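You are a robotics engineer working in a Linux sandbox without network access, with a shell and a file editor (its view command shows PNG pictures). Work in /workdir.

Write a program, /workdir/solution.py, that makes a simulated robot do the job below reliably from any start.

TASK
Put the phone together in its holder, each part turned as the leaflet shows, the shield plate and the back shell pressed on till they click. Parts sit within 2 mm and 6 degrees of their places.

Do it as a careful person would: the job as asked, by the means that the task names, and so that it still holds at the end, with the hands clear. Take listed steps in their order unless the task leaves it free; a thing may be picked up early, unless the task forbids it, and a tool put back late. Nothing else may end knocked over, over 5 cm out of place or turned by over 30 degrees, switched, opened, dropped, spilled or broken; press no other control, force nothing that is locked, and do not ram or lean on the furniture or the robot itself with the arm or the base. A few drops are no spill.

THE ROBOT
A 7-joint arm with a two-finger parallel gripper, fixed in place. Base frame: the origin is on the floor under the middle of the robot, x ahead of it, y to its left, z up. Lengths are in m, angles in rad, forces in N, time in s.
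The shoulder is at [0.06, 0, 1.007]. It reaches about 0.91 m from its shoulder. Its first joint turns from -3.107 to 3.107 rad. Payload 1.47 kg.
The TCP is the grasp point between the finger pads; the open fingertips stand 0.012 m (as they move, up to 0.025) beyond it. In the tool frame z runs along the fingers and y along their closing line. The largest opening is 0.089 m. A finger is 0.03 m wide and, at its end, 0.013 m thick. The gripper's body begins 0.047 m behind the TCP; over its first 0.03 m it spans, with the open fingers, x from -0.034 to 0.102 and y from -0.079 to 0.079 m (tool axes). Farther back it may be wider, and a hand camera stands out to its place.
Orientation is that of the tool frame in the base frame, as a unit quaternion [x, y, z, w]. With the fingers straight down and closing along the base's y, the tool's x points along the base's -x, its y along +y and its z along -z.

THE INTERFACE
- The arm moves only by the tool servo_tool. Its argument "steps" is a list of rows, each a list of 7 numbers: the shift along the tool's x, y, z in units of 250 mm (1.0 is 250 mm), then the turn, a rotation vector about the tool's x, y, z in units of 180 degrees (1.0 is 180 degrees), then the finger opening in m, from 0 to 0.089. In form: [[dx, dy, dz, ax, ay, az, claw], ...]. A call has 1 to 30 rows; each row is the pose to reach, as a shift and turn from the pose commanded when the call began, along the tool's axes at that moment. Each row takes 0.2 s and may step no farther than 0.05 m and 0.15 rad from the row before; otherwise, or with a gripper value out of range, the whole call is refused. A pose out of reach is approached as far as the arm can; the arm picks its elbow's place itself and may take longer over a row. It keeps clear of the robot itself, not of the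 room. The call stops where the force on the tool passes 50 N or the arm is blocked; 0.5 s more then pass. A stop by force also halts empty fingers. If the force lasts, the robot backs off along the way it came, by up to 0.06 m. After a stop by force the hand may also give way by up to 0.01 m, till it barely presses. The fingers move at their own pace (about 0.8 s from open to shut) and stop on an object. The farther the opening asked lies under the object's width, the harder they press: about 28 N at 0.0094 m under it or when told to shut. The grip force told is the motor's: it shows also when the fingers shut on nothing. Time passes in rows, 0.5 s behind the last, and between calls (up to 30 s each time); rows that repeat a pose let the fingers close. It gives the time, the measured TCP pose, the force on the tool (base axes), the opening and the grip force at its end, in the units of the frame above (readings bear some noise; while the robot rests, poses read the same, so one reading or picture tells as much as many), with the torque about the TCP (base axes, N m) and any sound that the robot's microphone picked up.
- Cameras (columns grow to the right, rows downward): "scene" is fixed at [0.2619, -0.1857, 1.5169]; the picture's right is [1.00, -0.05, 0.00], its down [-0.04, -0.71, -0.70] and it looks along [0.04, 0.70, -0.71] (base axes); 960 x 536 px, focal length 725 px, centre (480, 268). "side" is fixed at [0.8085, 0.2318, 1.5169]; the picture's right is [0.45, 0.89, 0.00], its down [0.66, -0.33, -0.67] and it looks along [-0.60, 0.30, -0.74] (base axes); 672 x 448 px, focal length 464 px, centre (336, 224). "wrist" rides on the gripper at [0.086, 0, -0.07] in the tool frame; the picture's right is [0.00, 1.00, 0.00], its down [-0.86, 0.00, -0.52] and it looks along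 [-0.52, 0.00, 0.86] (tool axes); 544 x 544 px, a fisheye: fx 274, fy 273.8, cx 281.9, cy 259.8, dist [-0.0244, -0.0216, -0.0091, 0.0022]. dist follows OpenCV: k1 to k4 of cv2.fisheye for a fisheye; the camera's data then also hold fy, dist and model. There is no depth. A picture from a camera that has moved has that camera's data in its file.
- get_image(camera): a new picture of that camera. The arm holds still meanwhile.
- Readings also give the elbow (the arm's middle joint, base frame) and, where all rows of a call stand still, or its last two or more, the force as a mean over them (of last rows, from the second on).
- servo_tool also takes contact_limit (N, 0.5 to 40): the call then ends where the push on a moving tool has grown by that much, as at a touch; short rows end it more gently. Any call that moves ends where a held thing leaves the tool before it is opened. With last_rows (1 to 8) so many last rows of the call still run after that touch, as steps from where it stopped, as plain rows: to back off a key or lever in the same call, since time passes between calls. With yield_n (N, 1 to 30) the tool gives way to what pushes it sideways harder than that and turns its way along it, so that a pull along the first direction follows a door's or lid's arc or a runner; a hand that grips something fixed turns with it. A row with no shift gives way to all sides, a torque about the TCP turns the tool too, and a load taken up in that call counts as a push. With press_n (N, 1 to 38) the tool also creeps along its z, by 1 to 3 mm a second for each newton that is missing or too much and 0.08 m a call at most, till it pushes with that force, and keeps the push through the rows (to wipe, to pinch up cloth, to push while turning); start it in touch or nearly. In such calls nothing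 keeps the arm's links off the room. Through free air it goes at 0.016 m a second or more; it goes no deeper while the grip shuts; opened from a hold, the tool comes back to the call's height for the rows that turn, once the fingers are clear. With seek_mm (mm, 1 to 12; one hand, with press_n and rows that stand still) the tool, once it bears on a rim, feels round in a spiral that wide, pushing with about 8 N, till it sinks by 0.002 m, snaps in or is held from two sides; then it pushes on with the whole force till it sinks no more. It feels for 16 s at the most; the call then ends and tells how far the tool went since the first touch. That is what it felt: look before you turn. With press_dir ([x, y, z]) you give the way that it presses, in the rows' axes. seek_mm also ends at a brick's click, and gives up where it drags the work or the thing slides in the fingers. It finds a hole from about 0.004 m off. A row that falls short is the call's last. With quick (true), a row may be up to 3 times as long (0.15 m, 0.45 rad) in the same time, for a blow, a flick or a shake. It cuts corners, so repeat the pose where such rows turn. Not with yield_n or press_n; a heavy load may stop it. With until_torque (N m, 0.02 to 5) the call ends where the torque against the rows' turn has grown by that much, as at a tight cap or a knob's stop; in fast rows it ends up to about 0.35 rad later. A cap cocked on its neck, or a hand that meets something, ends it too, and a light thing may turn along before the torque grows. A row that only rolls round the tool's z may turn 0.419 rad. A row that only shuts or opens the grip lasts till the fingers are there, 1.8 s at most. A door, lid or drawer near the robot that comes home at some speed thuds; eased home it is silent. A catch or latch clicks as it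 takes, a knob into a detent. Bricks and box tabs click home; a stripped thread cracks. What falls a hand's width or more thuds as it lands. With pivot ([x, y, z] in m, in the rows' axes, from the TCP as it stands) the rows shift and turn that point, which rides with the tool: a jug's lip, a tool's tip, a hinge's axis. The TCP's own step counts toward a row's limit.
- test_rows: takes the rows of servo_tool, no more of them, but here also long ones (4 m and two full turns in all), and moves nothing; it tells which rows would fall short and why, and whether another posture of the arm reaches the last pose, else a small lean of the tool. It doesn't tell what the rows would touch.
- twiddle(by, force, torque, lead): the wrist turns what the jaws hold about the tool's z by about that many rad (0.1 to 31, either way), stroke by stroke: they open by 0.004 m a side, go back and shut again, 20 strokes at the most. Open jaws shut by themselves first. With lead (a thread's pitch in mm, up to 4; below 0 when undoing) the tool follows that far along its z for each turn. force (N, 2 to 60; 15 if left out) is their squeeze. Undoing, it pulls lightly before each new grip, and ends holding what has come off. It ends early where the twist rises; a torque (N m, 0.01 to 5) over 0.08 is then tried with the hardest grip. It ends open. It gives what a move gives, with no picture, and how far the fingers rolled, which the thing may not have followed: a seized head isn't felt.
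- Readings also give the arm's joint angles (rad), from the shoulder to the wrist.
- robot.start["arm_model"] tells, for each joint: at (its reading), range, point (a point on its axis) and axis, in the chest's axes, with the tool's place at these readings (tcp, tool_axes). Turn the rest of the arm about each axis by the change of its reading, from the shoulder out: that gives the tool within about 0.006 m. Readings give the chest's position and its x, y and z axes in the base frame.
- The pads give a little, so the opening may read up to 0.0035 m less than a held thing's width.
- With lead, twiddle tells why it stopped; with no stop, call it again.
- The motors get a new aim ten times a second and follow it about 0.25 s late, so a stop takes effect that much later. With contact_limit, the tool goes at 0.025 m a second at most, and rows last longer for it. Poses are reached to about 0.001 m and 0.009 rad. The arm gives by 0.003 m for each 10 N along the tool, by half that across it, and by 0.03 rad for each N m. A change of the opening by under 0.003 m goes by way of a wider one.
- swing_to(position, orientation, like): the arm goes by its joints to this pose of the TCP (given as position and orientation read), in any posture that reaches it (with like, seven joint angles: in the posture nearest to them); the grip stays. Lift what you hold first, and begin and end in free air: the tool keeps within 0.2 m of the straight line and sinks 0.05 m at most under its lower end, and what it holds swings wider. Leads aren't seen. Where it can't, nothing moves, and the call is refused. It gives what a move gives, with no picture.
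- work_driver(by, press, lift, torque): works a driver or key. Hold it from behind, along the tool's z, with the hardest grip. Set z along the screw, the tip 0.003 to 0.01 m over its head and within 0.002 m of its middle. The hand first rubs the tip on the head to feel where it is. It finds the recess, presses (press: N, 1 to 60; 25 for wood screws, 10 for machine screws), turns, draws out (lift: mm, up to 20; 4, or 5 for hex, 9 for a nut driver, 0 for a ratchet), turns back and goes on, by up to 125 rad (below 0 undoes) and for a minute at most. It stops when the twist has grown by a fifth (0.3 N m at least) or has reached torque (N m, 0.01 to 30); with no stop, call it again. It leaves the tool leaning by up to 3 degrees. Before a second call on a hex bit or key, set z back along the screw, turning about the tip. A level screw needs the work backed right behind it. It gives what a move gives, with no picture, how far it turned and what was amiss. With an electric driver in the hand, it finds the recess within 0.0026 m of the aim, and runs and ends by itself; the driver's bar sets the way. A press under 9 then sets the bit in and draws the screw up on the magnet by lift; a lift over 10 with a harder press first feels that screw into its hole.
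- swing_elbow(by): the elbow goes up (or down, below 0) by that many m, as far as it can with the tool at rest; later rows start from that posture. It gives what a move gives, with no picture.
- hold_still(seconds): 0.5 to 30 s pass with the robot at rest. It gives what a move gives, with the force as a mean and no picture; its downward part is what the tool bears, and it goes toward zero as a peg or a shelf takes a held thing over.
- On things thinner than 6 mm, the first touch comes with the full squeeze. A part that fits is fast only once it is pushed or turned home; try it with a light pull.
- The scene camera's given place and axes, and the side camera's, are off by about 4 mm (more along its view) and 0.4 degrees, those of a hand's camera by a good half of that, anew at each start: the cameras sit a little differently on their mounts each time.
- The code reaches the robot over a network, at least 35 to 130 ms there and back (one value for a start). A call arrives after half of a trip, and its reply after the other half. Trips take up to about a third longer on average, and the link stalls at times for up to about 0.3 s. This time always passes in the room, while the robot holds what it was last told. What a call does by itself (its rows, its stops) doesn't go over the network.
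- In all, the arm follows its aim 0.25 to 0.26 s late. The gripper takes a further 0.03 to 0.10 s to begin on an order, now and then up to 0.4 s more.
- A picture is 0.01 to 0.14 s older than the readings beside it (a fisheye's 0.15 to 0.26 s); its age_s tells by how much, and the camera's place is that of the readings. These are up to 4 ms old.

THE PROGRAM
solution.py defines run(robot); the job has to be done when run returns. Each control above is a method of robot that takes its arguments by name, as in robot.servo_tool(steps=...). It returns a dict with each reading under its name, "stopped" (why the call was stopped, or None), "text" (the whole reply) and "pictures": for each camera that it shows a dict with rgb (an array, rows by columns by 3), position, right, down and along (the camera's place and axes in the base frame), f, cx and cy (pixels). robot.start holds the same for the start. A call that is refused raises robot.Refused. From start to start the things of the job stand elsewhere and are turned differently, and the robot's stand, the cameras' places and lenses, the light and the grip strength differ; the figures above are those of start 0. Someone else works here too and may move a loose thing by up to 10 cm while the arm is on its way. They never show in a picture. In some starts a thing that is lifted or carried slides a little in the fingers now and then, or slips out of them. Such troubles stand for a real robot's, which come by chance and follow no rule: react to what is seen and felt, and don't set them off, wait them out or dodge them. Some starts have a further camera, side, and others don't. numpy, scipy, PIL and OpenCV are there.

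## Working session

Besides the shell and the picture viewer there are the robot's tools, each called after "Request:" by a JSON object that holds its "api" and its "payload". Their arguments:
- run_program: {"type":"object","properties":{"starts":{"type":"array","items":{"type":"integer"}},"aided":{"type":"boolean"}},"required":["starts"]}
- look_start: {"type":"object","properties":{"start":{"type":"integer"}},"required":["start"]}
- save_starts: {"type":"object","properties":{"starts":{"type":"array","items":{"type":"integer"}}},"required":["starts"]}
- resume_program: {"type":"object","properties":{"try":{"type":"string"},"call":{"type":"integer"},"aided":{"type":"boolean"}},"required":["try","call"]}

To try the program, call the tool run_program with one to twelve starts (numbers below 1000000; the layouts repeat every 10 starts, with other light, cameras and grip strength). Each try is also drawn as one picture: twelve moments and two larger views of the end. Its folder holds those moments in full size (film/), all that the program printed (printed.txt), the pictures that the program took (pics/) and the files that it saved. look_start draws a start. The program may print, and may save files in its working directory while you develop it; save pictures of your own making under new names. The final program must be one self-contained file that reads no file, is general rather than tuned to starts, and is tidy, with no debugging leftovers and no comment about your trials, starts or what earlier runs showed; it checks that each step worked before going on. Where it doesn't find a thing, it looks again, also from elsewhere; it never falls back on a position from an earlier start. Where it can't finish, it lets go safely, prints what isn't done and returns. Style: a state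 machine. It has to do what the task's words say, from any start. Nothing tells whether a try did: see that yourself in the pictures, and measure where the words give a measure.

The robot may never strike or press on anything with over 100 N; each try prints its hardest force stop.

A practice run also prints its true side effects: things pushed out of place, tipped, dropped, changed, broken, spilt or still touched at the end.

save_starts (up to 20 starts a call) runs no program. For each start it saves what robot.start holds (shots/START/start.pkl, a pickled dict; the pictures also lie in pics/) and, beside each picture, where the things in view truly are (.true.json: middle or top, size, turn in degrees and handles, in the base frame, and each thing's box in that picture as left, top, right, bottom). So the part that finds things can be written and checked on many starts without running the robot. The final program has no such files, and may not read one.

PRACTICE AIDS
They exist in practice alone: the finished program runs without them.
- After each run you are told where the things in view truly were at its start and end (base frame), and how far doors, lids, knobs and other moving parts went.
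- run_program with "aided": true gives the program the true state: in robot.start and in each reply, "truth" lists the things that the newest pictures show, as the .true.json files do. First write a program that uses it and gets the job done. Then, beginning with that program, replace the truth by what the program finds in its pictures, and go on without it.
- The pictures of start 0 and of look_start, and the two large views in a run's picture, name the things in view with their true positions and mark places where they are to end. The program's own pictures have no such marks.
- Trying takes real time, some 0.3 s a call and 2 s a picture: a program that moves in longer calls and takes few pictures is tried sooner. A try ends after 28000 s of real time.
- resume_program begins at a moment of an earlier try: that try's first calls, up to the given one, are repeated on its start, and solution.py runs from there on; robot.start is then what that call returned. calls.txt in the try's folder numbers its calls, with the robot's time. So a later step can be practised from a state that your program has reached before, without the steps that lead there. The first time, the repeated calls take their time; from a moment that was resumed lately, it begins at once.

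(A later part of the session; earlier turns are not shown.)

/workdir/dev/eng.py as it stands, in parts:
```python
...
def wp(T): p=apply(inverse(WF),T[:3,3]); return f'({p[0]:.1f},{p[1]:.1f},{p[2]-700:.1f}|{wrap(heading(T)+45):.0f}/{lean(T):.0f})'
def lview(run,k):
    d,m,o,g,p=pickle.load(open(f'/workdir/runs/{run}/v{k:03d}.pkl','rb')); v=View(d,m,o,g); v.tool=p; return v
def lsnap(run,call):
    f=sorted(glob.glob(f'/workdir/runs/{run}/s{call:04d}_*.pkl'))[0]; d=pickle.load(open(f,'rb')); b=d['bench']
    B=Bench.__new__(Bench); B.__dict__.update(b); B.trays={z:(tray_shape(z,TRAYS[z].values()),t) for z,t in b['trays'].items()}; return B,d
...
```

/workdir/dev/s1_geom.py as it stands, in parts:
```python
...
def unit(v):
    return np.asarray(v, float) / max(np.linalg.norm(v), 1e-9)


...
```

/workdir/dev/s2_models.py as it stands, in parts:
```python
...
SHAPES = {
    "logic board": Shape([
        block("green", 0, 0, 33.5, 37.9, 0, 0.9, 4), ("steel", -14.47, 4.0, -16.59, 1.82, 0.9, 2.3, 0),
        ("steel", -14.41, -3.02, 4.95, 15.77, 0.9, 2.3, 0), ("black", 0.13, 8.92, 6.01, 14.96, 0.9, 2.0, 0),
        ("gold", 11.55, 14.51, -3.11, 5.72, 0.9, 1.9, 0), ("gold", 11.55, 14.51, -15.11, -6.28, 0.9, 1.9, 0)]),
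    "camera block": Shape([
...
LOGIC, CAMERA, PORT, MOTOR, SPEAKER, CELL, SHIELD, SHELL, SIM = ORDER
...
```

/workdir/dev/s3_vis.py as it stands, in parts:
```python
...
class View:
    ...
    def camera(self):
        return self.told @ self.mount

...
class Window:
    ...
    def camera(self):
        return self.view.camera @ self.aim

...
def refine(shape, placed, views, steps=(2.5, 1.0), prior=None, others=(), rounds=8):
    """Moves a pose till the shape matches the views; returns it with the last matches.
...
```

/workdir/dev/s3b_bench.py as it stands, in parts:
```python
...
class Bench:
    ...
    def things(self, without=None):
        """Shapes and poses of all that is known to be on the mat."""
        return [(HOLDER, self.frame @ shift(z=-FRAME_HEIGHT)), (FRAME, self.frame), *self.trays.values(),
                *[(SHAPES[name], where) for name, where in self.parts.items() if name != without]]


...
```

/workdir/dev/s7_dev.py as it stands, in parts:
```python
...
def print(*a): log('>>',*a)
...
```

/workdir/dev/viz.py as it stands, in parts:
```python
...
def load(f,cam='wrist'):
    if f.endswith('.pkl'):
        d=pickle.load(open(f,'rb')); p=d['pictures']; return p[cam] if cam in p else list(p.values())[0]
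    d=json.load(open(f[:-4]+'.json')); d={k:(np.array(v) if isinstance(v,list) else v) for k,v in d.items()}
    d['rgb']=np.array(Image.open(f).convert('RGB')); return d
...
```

```bash
cd /workdir/dev; cat s7_dev.py eng.py x0.py x2.py x3.py build.sh ed.py
```

```text
# ---- DEV ONLY
import pickle,time,traceback
np.set_printoptions(precision=2,suppress=True,linewidth=170)
WF=pose((283,467,0))@turn('z',-45)
def wp(T): p=apply(inverse(WF),T[:3,3]); return f'({p[0]:.1f},{p[1]:.1f},{p[2]-700:.1f}|{wrap(heading(T)+45):.0f}/{lean(T):.0f})'
def rel(A,B): return twist(inverse(A)@B)*[1,1,1,57.3,57.3,57.3]
LOG=open('log.txt','w'); _print=print; CALLS=[0]; PICS=[0]
def log(*a): _print(*a,file=LOG,flush=True)
def print(*a): log('>>',*a)
_fit,_locate,_plan,_seated=fit,locate,plan_grip,seated; DEPTH=[0]
def fit(bench,name,guess,views,spread=None,coarse=True):
    r=_fit(bench,name,guess,views,spread,coarse)
    if not DEPTH[0]: log('    fit',len(views),wp(r[0]),f'q{r[1]:.2f}',rel(guess,r[0]))
    return r
def locate(bench,name,*a):
    DEPTH[0]+=1; r=_locate(bench,name,*a); DEPTH[0]-=1; log('    locate',name,r if r is None else wp(r)); return r
def plan_grip(bench,name,*a):
    g=_plan(bench,name,*a)
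    log('    plan',g and f'f{wrap(facing_of(g.tool)+45):.0f} t{tilt_of(g.tool):.0f} r{roll_of(g.tool):.0f} a{apply(g.held,SHAPES[name].middle)[0]:.0f} d{g.depth:.1f} o{g.opening-g.width:.0f} > {wp(g.target)}'); return g
def seated(bench,name):
    r=_seated(bench,name)
    if bench.in_frame(bench.parts[name]): log('    SEAT',name,r,np.array(seat_error(bench,name)),rel(bench.seat(name),bench.parts[name]))
    return r
_send,_look,_grip,_settle,_push=Hand.send,Hand.look,Hand.grip,Hand.settle,Hand.push
def send(h,path,**o):
    r=_send(h,path,**o)
    if not r: log('    STOP',h.reading['stopped'],wp(h.pose),h.force)
    elif np.abs(h.force).max()>12: log('    FORCE',h.force,wp(h.pose))
    if h.reading.get('heard'): TRACE.append('*'+str(h.reading['heard']).replace('snap','S').replace('pop','P')); log('    heard',h.reading.get('heard'),round(h.tip_height,1),h.force)
    return r
def look(h):
    v=_look(h); PICS[0]+=1; pickle.dump((v.data,v.mount,h.opening,h.gain,h.pose),open(f'v{PICS[0]:03d}.pkl','wb')); return v
def grip(h,claw,rest=1):
    r=_grip(h,claw,rest); log(f'    grip {claw:.1f} -> {h.opening:.1f} {h.reading["grasp_force"]}N tip {h.tip_height:.1f}',h.force); return r
def settle(h,goal,*a):
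    t=h.reading['clock']; r=_settle(h,goal,*a); log('    settle',r,rel(goal,h.pose),h.force,f'{h.reading["clock"]-t:.0f}s'); return r
def push(h,*a):
    r=_push(h,*a); log('    push',r,wp(h.pose),round(h.tip_height,1),h.force); return r
_rub=Hand.rub
def rub(h,*a):
    r=_rub(h,*a); log('    rub',a[0],r,wp(h.pose),round(h.tip_height,1),h.force); return r
Hand.rub=rub
Hand.send,Hand.look,Hand.grip,Hand.settle,Hand.push=send,look,grip,settle,push
class Counting:
    def __init__(s,r): s.r=r; s.start=r.start; s.Refused=r.Refused
    def __getattr__(s,k):
        CALLS[0]+=1; return getattr(s.r,k)
def snapshot(A,state):
    d={k:v for k,v in A.__dict__.items() if k not in('hand','wide_views','bench','grip') and not callable(v)}
    d['bench']=A.bench and {k:({z:t[1] for z,t in v.items()} if k=='trays' else v) for k,v in A.bench.__dict__.items()}
    d['grip']=A.grip and dict(A.grip.__dict__); d['hand']={k:v for k,v in A.hand.__dict__.items() if k not in('robot','reading')}; d['state']=state
    pickle.dump(d,open(f's{CALLS[0]:04d}_{state}.pkl','wb'))
def restore(A,path):
    d=pickle.load(open(path,'rb')); b,g,h,state=[d.pop(k) for k in('bench','grip','hand','state')]; A.__dict__.update(d); A.hand.__dict__.update(h)
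    if b: A.bench=Bench.__new__(Bench); A.bench.__dict__.update(b); A.bench.trays={z:(tray_shape(z,TRAYS[z].values()),t) for z,t in b['trays'].items()}
    A.grip=g and Grip(**g); return getattr(A,state)
TRACE=[]
def traced(A,k):
    f=getattr(Assembly,k)
    def g():
        log(f'{k} {A.name} call {CALLS[0]} pic {PICS[0]+1} t{A.hand.reading["clock"]:.0f}'); snapshot(A,k)
        if k=='next_part': TRACE.append('|'+str(A.name)[:3]+':')
        elif k!='part_done': TRACE.append({'inspect':'i','pick':'p','set_down':'s','lay_in':'l','nudge':'n'}.get(k,'<'+k+'>'))
        return f(A)
    g.__name__=k; return g
RESUME=None
def run(robot):
    robot=Counting(robot)
    if RESUME: robot.start=dict(robot.start,pictures={c:robot.r.get_image(camera=c)['pictures'][c] for c in('scene','wrist')})
    A=Assembly(robot)
    for k in STATES: setattr(A,k,traced(A,k))
    if RESUME: A.find_bench=restore(A,RESUME)
    if 'hook' in globals(): hook(A)
    try: A.run()
    except Exception: _print(traceback.format_exc()[-700:]); log(traceback.format_exc())
    _print(''.join(TRACE),'LEFT' if A.left else 'OK',A.left[:1],f'cpu {time.process_time():.0f}')
STATES=[k for k in 'find_bench calibrate survey next_part inspect search pick back_off lost set_down lay_in press insert push_home part_done finish nudge shove review recover'.split() if hasattr(Assembly,k)]
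import pickle,time,sys,json,os
for _f in ['s1_geom.py','s2_models.py','s3_vis.py','s3b_bench.py','s3c_parts.py','s4_arm.py','s5_plan.py']:
    if os.path.exists('/workdir/dev/'+_f): exec(compile(open('/workdir/dev/'+_f).read(),_f,'exec'))
from viz import mont,save,gam,grid
WF=pose((283,467,0))@turn('z',-45)
def lv(s,n,mount=None,run='005'):
    d=pickle.load(open(f'/workdir/runs/{run}_start{s}/{n}.pkl','rb')); v=View(d['pictures']['wrist'],mount,d['read']['grip_width']*1000); v.read=d['read']; return v
def u8(x): return np.clip(x,0,255).astype(np.uint8)
def orth(v,T,x0,x1,y0,y1,res):
    xs=np.arange(x0,x1,res)+res/2; ys=np.arange(y1,y0,-res)-res/2
    P=np.stack([*np.meshgrid(xs,ys),np.zeros((len(ys),len(xs)))],-1)
    return v.sample(apply(inverse(v.camera)@T,P))
def gridmm(im,x0,x1,y0,y1,res,step=5): return grid(im,x0/1e3,x1/1e3,y0/1e3,y1/1e3,res/1e3,step/1e3)
from PIL import Image
import glob
np.set_printoptions(precision=2,suppress=True,linewidth=170)
def lp(f,mount=None,opening=89):
    d=json.load(open(f[:-4]+'.json')); d['rgb']=np.array(Image.open(f).convert('RGB')); return View(d,mount,opening)
def wt(T): return twist(inverse(WF)@T)*[1,1,1,57.3,57.3,57.3]
def wp(T): p=apply(inverse(WF),T[:3,3]); return f'({p[0]:.1f},{p[1]:.1f},{p[2]-700:.1f}|{wrap(heading(T)+45):.0f}/{lean(T):.0f})'
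def lview(run,k):
    d,m,o,g,p=pickle.load(open(f'/workdir/runs/{run}/v{k:03d}.pkl','rb')); v=View(d,m,o,g); v.tool=p; return v
def lsnap(run,call):
    f=sorted(glob.glob(f'/workdir/runs/{run}/s{call:04d}_*.pkl'))[0]; d=pickle.load(open(f,'rb')); b=d['bench']
    B=Bench.__new__(Bench); B.__dict__.update(b); B.trays={z:(tray_shape(z,TRAYS[z].values()),t) for z,t in b['trays'].items()}; return B,d
def rel(A,B): return twist(inverse(A)@B)*[1,1,1,57.3,57.3,57.3]
def begin(robot,path):
    robot.start=dict(robot.start,pictures={c:robot.get_image(camera=c)['pictures'][c] for c in('scene','wrist')})
    A=Assembly(robot); restore(A,'/workdir/runs/'+path); return A,A.hand,A.bench
def extra(h): return [l for l in h.reading['text'].split('\n') if not l.split(':')[0] in ('clock','position','orientation','contact_force','ft_torque','grip_width','grasp_force','joint angles','elbow','chest position','chest axes',"joints allow a turn about the tool's z of")]
def tip(h,B): return apply(inverse(B.frame)@h.pose,[0,0,tip_reach(h.opening)])
def see(A,name,n=2):
    B=A.bench; S=B.seat(name); P,q=fit(B,name,S@shift(z=1),A.look_round(S[:3,3],n)); _print('SEE',rel(S,P),round(q,2)); return P
import random
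def hook(A):
    A.left[:]=[CELL,SHIELD,SHELL]
    def survey():
        size=(150,250); c=A.plates[size][:3,3]; views=[A.look_at(c,*w) for w in TRAY_VIEWS[size]]
        A.bench.add_tray(size,A.plates[size],views); A.bench.add_tray((150,200),A.plates[(150,200)],A.wide_views[2:])
        for name in TRAYS[size]:
            p=locate(A.bench,name,views,c,130)
            if p is not None: A.record(name,p,A.bench.stands[name])
        return A.next_part
    A.survey=survey
    R=random.Random(); lg=A.let_go; done=set()
    def let_go():
        if A.bench.in_frame(A.grip.target) and A.name not in done:
            done.add(A.name); e=(R.uniform(-2,2),R.uniform(-2,2),R.uniform(-2,2)); log('ERR',e)
            A.hand.move(shift(z=1)@slide(A.grip.target[:3,3],np.array([*e[:2],0]),e[2])@A.hand.aim,step=1,rest=2)
        lg()
    A.let_go=let_go
RESUME='/workdir/runs/037_start119/s0088_pick.pkl'
def hook(A):
    h=A.hand; s=Hand.send
    def send(h,path,**o):
        a=h.aim
        try: r=s(h,path,**o)
        except Exception:
            _print('REFUSED',rel(a,path[0]),len(path)); raise
        _print(len(path),rel(a,path[-1]),'err',rel(h.aim,h.pose),np.array(h.reading['joint angles']),[l[:150] for l in extra(h)]); return r
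    Hand.send=send
    A.lay_in=lambda:None; A.lay_in.__name__='x'
#!/bin/bash
cd /workdir/dev; cat $(ls s1_geom.py s2_models.py s3_vis.py s3b_bench.py s3c_parts.py s4_arm.py s5_plan.py 2>/dev/null) "$@" > ../solution.py
def sub(f,a,b,n=1):
    s=open(f).read(); assert s.count(a)>=1,(f,a); open(f,'w').write(s.replace(a,b,n))
def between(f,a,b,new):
    s=open(f).read(); i=s.index(a); j=s.index(b,i) if b else len(s); open(f,'w').write(s[:i]+new+s[j:])
```

```bash
cd /workdir; ls shots | head -30; python3 - <<'E'
import pickle,glob
for f in sorted(glob.glob('shots/*/start.pkl')):
    d=pickle.load(open(f,'rb'))
    print(f,[k for k in d] if f.endswith('/0/start.pkl') else '', d.get('chest position',d.get('chest_position')), d['position'])
print(d['arm_model'])
E
ls runs | tail -15; cat runs/038_start119/printed.txt | head -40
```

```text
0
1
10
11
12
13
14
15
16
17
18
19
2
3
4
5
6
7
8
9
shots/0/start.pkl ['stopped', 'text', 'clock', 'position', 'orientation', 'contact_force', 'ft_torque', 'grip_width', 'grasp_force', 'joint angles', 'elbow', 'chest position', 'chest axes', 'pictures', 'arm_model'] [-0.0002, -0.0001, 1.0069] [-0.0365, 0.3915, 1.0968]
shots/1/start.pkl  [-0.0, 0.0001, 1.0069] [0.3872, 0.3218, 1.0165]
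shots/10/start.pkl  [0.0, -0.0, 1.007] [-0.1169, 0.3434, 1.0211]
shots/11/start.pkl  [0.0001, -0.0, 1.0069] [0.2884, 0.4454, 1.0745]
shots/12/start.pkl  [0.0002, -0.0, 1.007] [0.2411, 0.4632, 1.0831]
shots/13/start.pkl  [0.0003, -0.0, 1.0071] [0.3357, 0.3634, 1.0117]
shots/14/start.pkl  [-0.0, -0.0, 1.007] [0.1258, 0.3416, 1.0524]
shots/15/start.pkl  [0.0001, -0.0, 1.0069] [-0.0672, 0.3954, 1.0719]
shots/16/start.pkl  [-0.0003, 0.0001, 1.0071] [-0.1595, 0.3578, 1.1088]
shots/17/start.pkl  [0.0001, 0.0, 1.007] [0.4034, 0.3378, 1.0621]
shots/18/start.pkl  [0.0001, 0.0001, 1.0069] [-0.1143, 0.4748, 1.0503]
shots/19/start.pkl  [0.0002, -0.0002, 1.0073] [0.0102, 0.3693, 1.0375]
shots/2/start.pkl  [-0.0, 0.0002, 1.0071] [0.0585, 0.4784, 1.0421]
shots/3/start.pkl  [-0.0, 0.0001, 1.0069] [-0.1537, 0.3311, 1.0239]
shots/4/start.pkl  [-0.0, -0.0, 1.007] [0.4041, 0.2543, 1.0575]
shots/5/start.pkl  [-0.0001, -0.0, 1.0069] [0.0132, 0.5235, 1.1094]
shots/6/start.pkl  [-0.0, -0.0001, 1.007] [0.2372, 0.3159, 1.0683]
shots/7/start.pkl  [-0.0, -0.0002, 1.0072] [0.2097, 0.4718, 1.0702]
shots/8/start.pkl  [0.0001, 0.0, 1.0069] [-0.0334, 0.3727, 1.0423]
shots/9/start.pkl  [-0.0, 0.0002, 1.0069] [0.0833, 0.3585, 1.0142]
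{'at': [1.50412, -0.40108, 0.00122, 2.2979, 0.00052, 1.24477, -1.63694], 'range': [[-3.05433, 3.05433], [-2.02458, 2.05949], [-3.05433, 3.05433], [-0.05236, 3.15905], [-3.05433, 3.05433], [-1.65806, 3.10669], [-3.05433, 3.05433]], 'point': [[0.06, 0.0, 0.0], [0.06, 0.0, 0.0], [0.0524, -0.1141, 0.2697], [0.0555, -0.0659, 0.2902], [0.0784, 0.2826, 0.254], [0.0784, 0.2826, 0.254], [0.0834, 0.3585, 0.157]], 'axis': [[0.0, 0.0, 1.0], [-0.9978, 0.0666, 0.0], [-0.026, -0.3896, 0.9206], [-0.9979, 0.0655, -0.0005], [0.0622, 0.9453, -0.3203], [-0.9978, 0.0656, 0.0], [0.0, 0.0, -1.0]], 'slides': [False, False, False, False, False, False, False], 'tcp': [0.0834, 0.3585, 0.0072], 'tool_axes': [[-1.0, -0.0004, 0.0], [-0.0004, 1.0, 0.0], [0.0, 0.0, -1.0]]}
036_start103
036_start104
036_start105
036_start106
037_start110
037_start111
037_start113
037_start114
037_start115
037_start117
037_start118
037_start119
037_start2
037_start6
038_start119
2 [  0.   0. -15.   0.   0.   0.] err [ 45.05  -1.21 -19.08   4.81  -9.54  25.69] [ 1.44  1.05  0.21  0.81 -0.31  1.43 -0.96] []
29 [ 30.36   0.39  16.5    0.    -0.   128.88] err [-16.97 -35.38 -12.77 -10.47   2.32  25.32] [ 1.6   1.18 -0.11  0.62 -0.04  1.47  1.22] ['mean force: [0.22, 0.28, -0.16]']
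3 [ 0.  0. 12.  0.  0.  0.] err [-15.9  -32.77 -14.27 -10.53   2.17  25.32] [ 1.59  1.18 -0.11  0.66 -0.04  1.44  1.22] []
6 [ 0.   0.  15.5  0.   0.   0. ] err [-15.97 -30.43 -14.77 -10.53   2.17  25.32] [ 1.59  1.17 -0.1   0.72 -0.04  1.39  1.22] []
4 [0.  0.  2.5 0.  0.  0. ] err [-17.03 -30.22 -13.27 -10.53   2.17  25.32] [ 1.6   1.17 -0.1   0.74 -0.04  1.37  1.22] []
REFUSED [ 18.98  12.1   13.     5.27  -0.97 -12.66] 1
4 [  0.    0.  -46.5   0.    0.    0. ] err [-16.27 -37.64 -13.38 -10.47   2.32  25.32] [ 1.58  1.32 -0.11  0.32 -0.03  1.63  1.21] []
7 [   0.    0. -120.    0.    0.    0.] err [-16.41 -38.07 105.42 -10.58   2.27  25.32] [ 1.58  1.3  -0.11  0.36 -0.03  1.61  1.21] ['out of reach, approached as far as the arm can: row 1 (row 1: the arm is stretched; short by 0.024 m and 0.0 rad)']
p<finish> LEFT ['logic board'] cpu 3
```

```bash
cd /workdir; ls shots/0 shots/0/pics; python3 - <<'E'
import json,glob,numpy as np
d=json.load(open(glob.glob('shots/0/pics/*scene.true.json')[0]))
print(str(d)[:900])
c,s=np.cos(np.radians(-45)),np.sin(np.radians(-45))
for k in range(20):
    T={}
    for f in glob.glob(f'shots/{k}/pics/*.true.json'):
        d=json.load(open(f))
        for t in (d if isinstance(d,list) else d['things']): T[t['name']]=t
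    out=[]
    for n,t in sorted(T.items()):
        m=t.get('middle') or t.get('top')
        if m is None or any(w in n for w in('tray','mat','leaf','hold','frame','table','bench')): continue
        x,y,z=np.array(m)*1000-[283,467,700]
        out.append(f"{n[:3]}({c*x+s*y:.0f},{-s*x+c*y:.0f},{z:.0f})")
    print(k,' '.join(out))
E
```

```text
shots/0:
pics
start.pkl

shots/0/pics:
000_scene.json
000_scene.png
000_scene.true.json
000_side.json
000_side.png
000_side.true.json
000_wrist.json
000_wrist.png
000_wrist.true.json
{'time_s': 0.0, 'things': [{'name': 'logic board', 'centre': [0.143, 0.658, 0.753], 'size': [0.034, 0.038, 0.003], 'yaw': -49.0, 'tilt': 25, 'foot_top_z': [0.745, 0.762], 'box': [361, 214, 391, 240]}, {'name': 'camera block', 'centre': [0.187, 0.601, 0.751], 'size': [0.026, 0.012, 0.006], 'yaw': -46.0, 'tilt': 90, 'foot_top_z': [0.745, 0.757], 'box': [397, 245, 411, 260]}, {'name': 'port board', 'centre': [0.086, 0.616, 0.755], 'size': [0.02, 0.038, 0.002], 'yaw': -34.0, 'tilt': 0, 'foot_top_z': [0.754, 0.756], 'box': [325, 237, 349, 255]}, {'name': 'coin motor', 'centre': [0.094, 0.557, 0.747], 'size': [0.01, 0.01, 0.004], 'yaw': -21.0, 'tilt': 0, 'foot_top_z': [0.745, 0.749], 'box': [336, 274, 343, 281]}, {'name': 'small loudspeaker', 'centre': [0.144, 0.578, 0.752], 'size': [0.02, 0.038, 0.003], 'yaw': -66.0, 'tilt': 36, 'foot_top_z': [0.745, 0.759], 'box': [361, 259, 388, 269]}, {'na
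0 
1 
2 
3 
4 
5 
6 
7 
8 
9 
10 
11 
12 
13 
14 
15 
16 
17 
18 
19 
```

```bash
cd /workdir; python3 - <<'E'
import json,glob,numpy as np
c,s=np.cos(np.radians(-45)),np.sin(np.radians(-45))
for k in range(20):
    T={}
    for f in glob.glob(f'shots/{k}/pics/*.true.json'):
        for t in json.load(open(f))['things']: T[t['name']]=t
    if k==0: print(list(T))
    out=[]
    for n,t in sorted(T.items()):
        m=t.get('centre')
        if m is None or any(w in n for w in('tray','mat','leaf','hold','frame','table','bench')): continue
        x,y,z=np.array(m)*1000-[283,467,700]
        out.append(f"{n.replace('small loud','').replace('back ','')[:3]}({c*x+s*y:.0f},{-s*x+c*y:.0f},{z:.0f}|{t['yaw']+45:.0f}/{t.get('tilt')})")
    print(k,' '.join(out))
E
```

```text
['logic board', 'camera block', 'port board', 'coin motor', 'small loudspeaker', 'pouch cell', 'sim carrier', 'shield plate', 'back shell']
0 she(204,62,56|0/0) cam(-163,27,51|-1/90) coi(-197,-70,47|24/0) log(-234,36,53|-4/25) por(-245,-34,55|11/0) pou(204,-122,56|0/0) shi(206,-26,55|1/0) sim(-183,-111,46|2/2) spe(-177,-20,52|-21/36)
1 she(204,62,56|0/0) cam(-205,-21,48|2/0) coi(-209,-74,47|-24/0) log(-247,34,55|2/0) por(-250,-34,55|0/0) pou(202,-126,56|1/0) shi(210,-29,55|-11/0) sim(-155,-95,51|8/39) spe(-165,-33,55|0/0)
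2 she(211,58,56|0/0) cam(-204,-11,48|-28/0) coi(-212,-55,47|1/0) log(-250,40,55|0/0) por(-250,-34,55|0/0) pou(209,-120,56|-3/0) shi(198,-28,55|-8/0) sim(-215,-105,46|-2/2) spe(-165,-33,55|0/0)
3 she(204,62,56|0/0) cam(-164,25,48|-4/0) coi(-237,-83,47|-1/0) log(-228,29,52|-19/21) por(-250,-34,55|0/0) pou(210,-125,56|-5/0) shi(205,-33,55|0/0) sim(-165,-101,55|0/0) spe(-177,-49,51|38/34)
4 she(204,62,56|0/0) cam(-202,37,48|-11/0) coi(-166,32,50|4/69) log(-250,40,55|0/0) por(-250,-34,55|0/0) pou(210,-127,56|-6/0) shi(195,-23,55|-2/0) sim(-213,-73,46|-4/2) spe(-180,-20,51|-2/30)
5 she(200,63,56|-1/0) cam(-163,11,48|6/0) log(-235,39,54|1/28) por(-250,-36,55|5/0) pou(204,-122,56|0/0) shi(206,-38,55|3/0) sim(-165,-101,55|0/0) spe(-179,-33,51|0/31)
6 she(204,62,56|0/0) cam(-208,-16,48|9/0) coi(-250,-100,56|0/0) log(-250,40,55|0/0) por(-250,-34,55|0/0) pou(199,-119,56|3/0) shi(214,-26,55|2/0) sim(-212,-75,46|-7/2) spe(-183,36,51|4/28)
7 she(204,62,56|0/0) cam(-199,27,48|3/0) coi(-244,-91,47|-7/0) log(-251,28,55|6/0) por(-250,-34,55|0/0) pou(204,-122,56|0/0) shi(202,-35,55|7/0) sim(-206,-84,46|-18/2) spe(-164,-33,55|4/0)
8 she(195,61,56|2/0) cam(-204,13,48|-22/0) log(-254,30,55|-5/0) por(-248,-33,55|0/0) pou(210,-121,56|-5/0) shi(208,-23,55|-1/0) sim(-184,-96,46|18/2) spe(-159,-36,55|-5/0)
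9 she(204,62,56|0/0) cam(-160,52,48|-2/0) coi(-206,-40,47|4/0) log(-223,28,51|1/16) por(-250,-40,55|-1/0) pou(209,-119,56|5/0) shi(202,-26,55|-2/0) sim(-210,-87,46|21/2) spe(-165,-33,55|11/0)
10 she(204,62,56|0/0) cam(-163,27,51|-1/90) coi(-197,-70,47|24/0) log(-234,36,53|-4/25) por(-245,-34,55|11/0) pou(204,-122,56|0/0) shi(206,-26,55|1/0) sim(-183,-111,46|2/2) spe(-177,-20,52|-21/36)
11 she(204,62,56|0/0) cam(-205,-21,48|2/0) coi(-209,-74,47|-24/0) log(-247,34,55|2/0) por(-250,-34,55|0/0) pou(202,-126,56|1/0) shi(210,-29,55|-11/0) sim(-155,-95,51|8/39) spe(-165,-33,55|0/0)
12 she(211,58,56|0/0) cam(-204,-11,48|-28/0) coi(-212,-55,47|1/0) log(-250,40,55|0/0) por(-250,-34,55|0/0) pou(209,-120,56|-3/0) shi(198,-28,55|-8/0) sim(-215,-105,46|-2/2) spe(-165,-33,55|0/0)
13 she(204,62,56|0/0) cam(-164,25,48|-4/0) coi(-237,-83,47|-1/0) log(-228,29,52|-19/21) por(-250,-34,55|0/0) pou(210,-125,56|-5/0) shi(205,-33,55|0/0) sim(-165,-101,55|0/0) spe(-177,-49,51|38/34)
14 she(204,62,56|0/0) cam(-202,37,48|-11/0) log(-250,40,55|0/0) por(-250,-34,55|0/0) pou(210,-127,56|-6/0) shi(195,-23,55|-2/0) sim(-213,-73,46|-4/2) spe(-180,-20,51|-2/30)
15 she(200,63,56|-1/0) cam(-163,11,48|6/0) log(-235,39,54|1/28) por(-250,-36,55|5/0) pou(204,-122,56|0/0) shi(206,-38,55|3/0) sim(-165,-101,55|0/0) spe(-179,-33,51|0/31)
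16 she(205,62,56|0/0) cam(-208,-16,48|9/0) log(-250,40,55|0/0) por(-250,-33,55|0/0) pou(199,-119,56|3/0) shi(214,-26,55|2/0) sim(-212,-75,46|-7/2) spe(-182,35,51|4/28)
17 she(204,62,56|0/0) cam(-199,27,48|3/0) coi(-244,-91,47|-7/0) log(-251,28,55|6/0) por(-250,-34,55|0/0) pou(204,-122,56|0/0) shi(202,-35,55|7/0) sim(-206,-84,46|-18/2) spe(-164,-33,55|4/0)
18 she(195,61,56|2/0) cam(-204,13,48|-22/0) log(-254,30,55|-5/0) por(-248,-33,55|0/0) pou(210,-121,56|-5/0) shi(208,-23,55|-1/0) sim(-184,-96,46|18/2) spe(-159,-36,55|-5/0)
19 she(204,62,56|0/0) cam(-160,52,48|-2/0) coi(-206,-40,47|4/0) log(-223,28,51|1/16) por(-250,-40,55|-1/0) pou(209,-119,56|5/0) shi(202,-26,55|-2/0) sim(-210,-87,46|21/2) spe(-165,-33,55|11/0)
```

```bash
cd /workdir/runs; sed -n 1,200p 037_start110/log.txt | grep -n -A48 "^next_part camera" | cut -c1-170; grep -m12 locate 037_start110/log.txt; ls | grep -E "start(0|100|110)$"
```

```text
41:next_part camera block call 110 pic 28 t223
42-inspect camera block call 110 pic 28 t223
43-    fit 3 (-162.6,29.9,49.7|-0/94) q0.69 [ 0.27 -1.02 -0.12  4.1   0.01  0.87]
44-    locate camera block None
45-search camera block call 121 pic 31 t242
46-    locate camera block None
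47-search camera block call 131 pic 35 t268
48-    locate camera block None
49-search camera block call 142 pic 39 t301
50-    locate camera block None
51-search camera block call 151 pic 43 t328
52-    locate camera block (85.2,25.0,48.3|-87/52)
53-inspect camera block call 161 pic 47 t357
54-    fit 3 (86.1,25.9,46.9|-89/78) q0.72 [-0.92 -0.56 -1.56 25.61 -1.21 -3.41]
55-    locate camera block None
56-search camera block call 171 pic 50 t384
57-    locate camera block None
58-search camera block call 182 pic 54 t410
59-    locate camera block (79.5,139.4,50.8|-13/114)
60-inspect camera block call 192 pic 58 t439
61-    fit 3 (79.4,129.3,32.5|-9/129) q0.54 [  2.33  20.72  -1.63 -15.39   1.21 -10.99]
62-    locate camera block None
63-search camera block call 201 pic 61 t462
64-    locate camera block None
65-search camera block call 211 pic 65 t489
66-    locate camera block (-163.2,29.1,49.5|-179/66)
67-inspect camera block call 221 pic 69 t521
68-    fit 3 (-162.5,29.4,51.3|-1/77) q0.75 [ 0.68  1.83  0.49 11.12 -2.63  3.1 ]
69-    locate camera block (-162.5,29.7,50.2|-0/91)
70-pick camera block call 231 pic 72 t550
71-    plan f-90 t-5 r-1 a-10 d8.5 o7 > (-205.0,21.2,44.8|-120/0)
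72-    fit 1 (-162.5,29.8,50.6|-1/91) q0.35 [-0.01  0.42 -0.17  0.22 -0.13 -0.13]
73-    settle True [-0.18  0.09  0.02  0.09  0.12 -0.16] [-0.9 -0.8 -0.3] 2s
74-    grip 17.5 -> 26.0 20.6N tip 746.7 [0.6 0.3 3. ]
75-set_down camera block call 240 pic 73 t574
76-    settle True [-0.13 -0.27  0.07  0.07  0.05 -0.19] [0.2 0.9 0.3] 1s
77-    grip 31.0 -> 31.5 0.2N tip 744.6 [-0.7 -0.5 -0.2]
78-inspect camera block call 247 pic 73 t586
79-    fit 2 (-203.5,20.2,45.1|-120/1) q0.22 [ 0.07  1.78  0.31 -0.35 -0.55  0.06]
80-pick camera block call 255 pic 75 t602
81-    plan f60 t0 r-0 a0 d5.2 o7 > (-164.4,40.0,53.8|0/0)
82-    fit 1 (-203.4,20.0,44.8|-120/0) q0.33 [ 0.17  0.12  0.   -0.   -0.02  0.09]
83-    settle False [-0.22 -0.21 -0.41  0.    0.   -0.05] [-1.8  0.   3.5] 6s
84-    grip 8.3 -> 11.8 9.3N tip 745.2 [-0.5  0.4  2.5]
85-set_down camera block call 270 pic 76 t619
86-    settle True [-0.5  -0.46  0.1  -0.04  0.01  0.19] [ 0.2 -0.9 -0.4] 0s
87-    grip 16.8 -> 17.1 0.1N tip 754.6 [ 0.2  0.3 -0.2]
88-inspect camera block call 276 pic 76 t631
89-    fit 2 (-164.1,39.5,54.1|0/0) q0.20 [ 0.29 -0.47  0.3   0.44 -0.13  0.01]
    locate logic board (-234.9,36.5,52.2|-4/25)
    locate camera block (-162.9,29.8,50.7|180/90)
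    locate port board (-244.8,-33.5,54.2|11/0)
    locate loudspeaker (-176.0,-19.2,50.7|-21/37)
    locate coin motor (-197.7,-70.2,45.1|-133/7)
    locate sim carrier (-182.5,-110.5,45.4|2/1)
    locate back shell (204.7,61.8,53.4|-0/1)
    locate shield plate (205.6,-26.6,54.0|1/1)
    locate pouch cell (205.0,-122.3,54.1|0/0)
    locate camera block None
    locate camera block None
    locate camera block None
005_start0
026_start100
028_start100
029_start100
034_start100
035_start100
036_start100
037_start110
```

```bash
cd /workdir/dev; export OMP_NUM_THREADS=1; cat > t_cam.py <<'E'
from eng import *
run='037_start110'
B,d=lsnap(run,231); P=B.parts[CAMERA]; print(wp(P),P[:3,2])
def shares(name,P,ks,run=run,B=B):
    views=[lview(run,k) for k in ks]
    shape=SHAPES[name]; others=B.things(name)
    Q,ms=refine(shape,P,views,(2,1),(P,[.5,.5,.5,.03,.03,.03]),others)
    for k,v,m in zip(ks,views,ms):
        e=unit(v.camera[:3,3]-Q[:3,3])
        print(k,f'dot {e@Q[:3,2]:.2f} dist {np.linalg.norm(v.camera[:3,3]-Q[:3,3]):.0f} share {(m.unexplained+1)/m.detail:.2f} pat {m.pattern:.2f} vis {m.visible:.2f} det {m.detail:.0f}')
shares(CAMERA,P,[12,13,14,15,28,29,30,31,32,33,34,35,36,37,38,65,66,67,68,69,70,71,72])
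print('empty'); B2,_=lsnap(run,276)
shares(CAMERA,P,[76,77],B=B2)
E
python3 t_cam.py; grep -n "survey\|calibrate" ../runs/037_start110/log.txt
```

```text
(-162.5,29.7,50.2|-0/91) [-0.71 -0.7  -0.01]
12 dot 0.27 dist 174 share 0.25 pat 0.64 vis 0.98 det 12891
13 dot 0.57 dist 180 share 0.39 pat 0.82 vis 0.90 det 10582
14 dot 0.17 dist 355 share inf pat 1.00 vis 0.00 det 0
15 dot -0.01 dist 399 share inf pat 1.00 vis 0.00 det 0
28 dot 0.19 dist 135 share 0.47 pat 0.28 vis 0.99 det 6696
29 dot -0.41 dist 133 share 0.62 pat 1.00 vis 0.98 det 3558
30 dot 0.23 dist 135 share 0.47 pat 0.97 vis 0.99 det 6093
31 dot 0.29 dist 161 share 0.51 pat 1.16 vis 0.99 det 5716
32 dot -0.29 dist 162 share 0.52 pat 1.00 vis 0.99 det 7857
33 dot -0.31 dist 161 share 0.60 pat 1.00 vis 0.98 det 4932
34 dot -0.09 dist 161 share 0.53 pat 1.00 vis 1.00 det 5765
35 dot 0.14 dist 159 share 0.45 pat 2.24 vis 1.00 det 8636
36 dot -0.40 dist 165 share 0.65 pat 1.00 vis 0.98 det 5753
37 dot -0.25 dist 163 share 0.49 pat 1.00 vis 0.99 det 4424
38 dot 0.02 dist 161 share 0.57 pat 1.00 vis 1.00 det 7025
65 dot 0.73 dist 234 share 0.42 pat 1.22 vis 0.31 det 3419
66 dot 0.47 dist 207 share 0.33 pat 0.82 vis 0.92 det 12494
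67 dot 0.47 dist 176 share 0.36 pat 0.62 vis 0.90 det 9869
68 dot 0.65 dist 205 share 0.42 pat 0.90 vis 0.87 det 9453
69 dot -0.34 dist 133 share 0.53 pat 1.00 vis 0.99 det 4244
70 dot 0.03 dist 135 share 0.45 pat 1.00 vis 1.00 det 8518
71 dot 0.42 dist 136 share 0.48 pat 0.74 vis 0.92 det 3920
72 dot 0.68 dist 156 share 0.40 pat 0.86 vis 0.89 det 6631
empty
76 dot 0.37 dist 132 share 1.47 pat 0.03 vis 0.94 det 396
77 dot -0.36 dist 138 share 0.80 pat 1.00 vis 0.98 det 2931
2:calibrate logic board call 6 pic 3 t14
3:survey logic board call 26 pic 10 t46/workdir/dev/t_cam.py:10: RuntimeWarning: divide by zero encountered in scalar divide
  print(k,f'dot {e@Q[:3,2]:.2f} dist {np.linalg.norm(v.camera[:3,3]-Q[:3,3]):.0f} share {(m.unexplained+1)/m.detail:.2f} pat {m.pattern:.2f} vis {m.visible:.2f} det {m.detail:.0f}')
```

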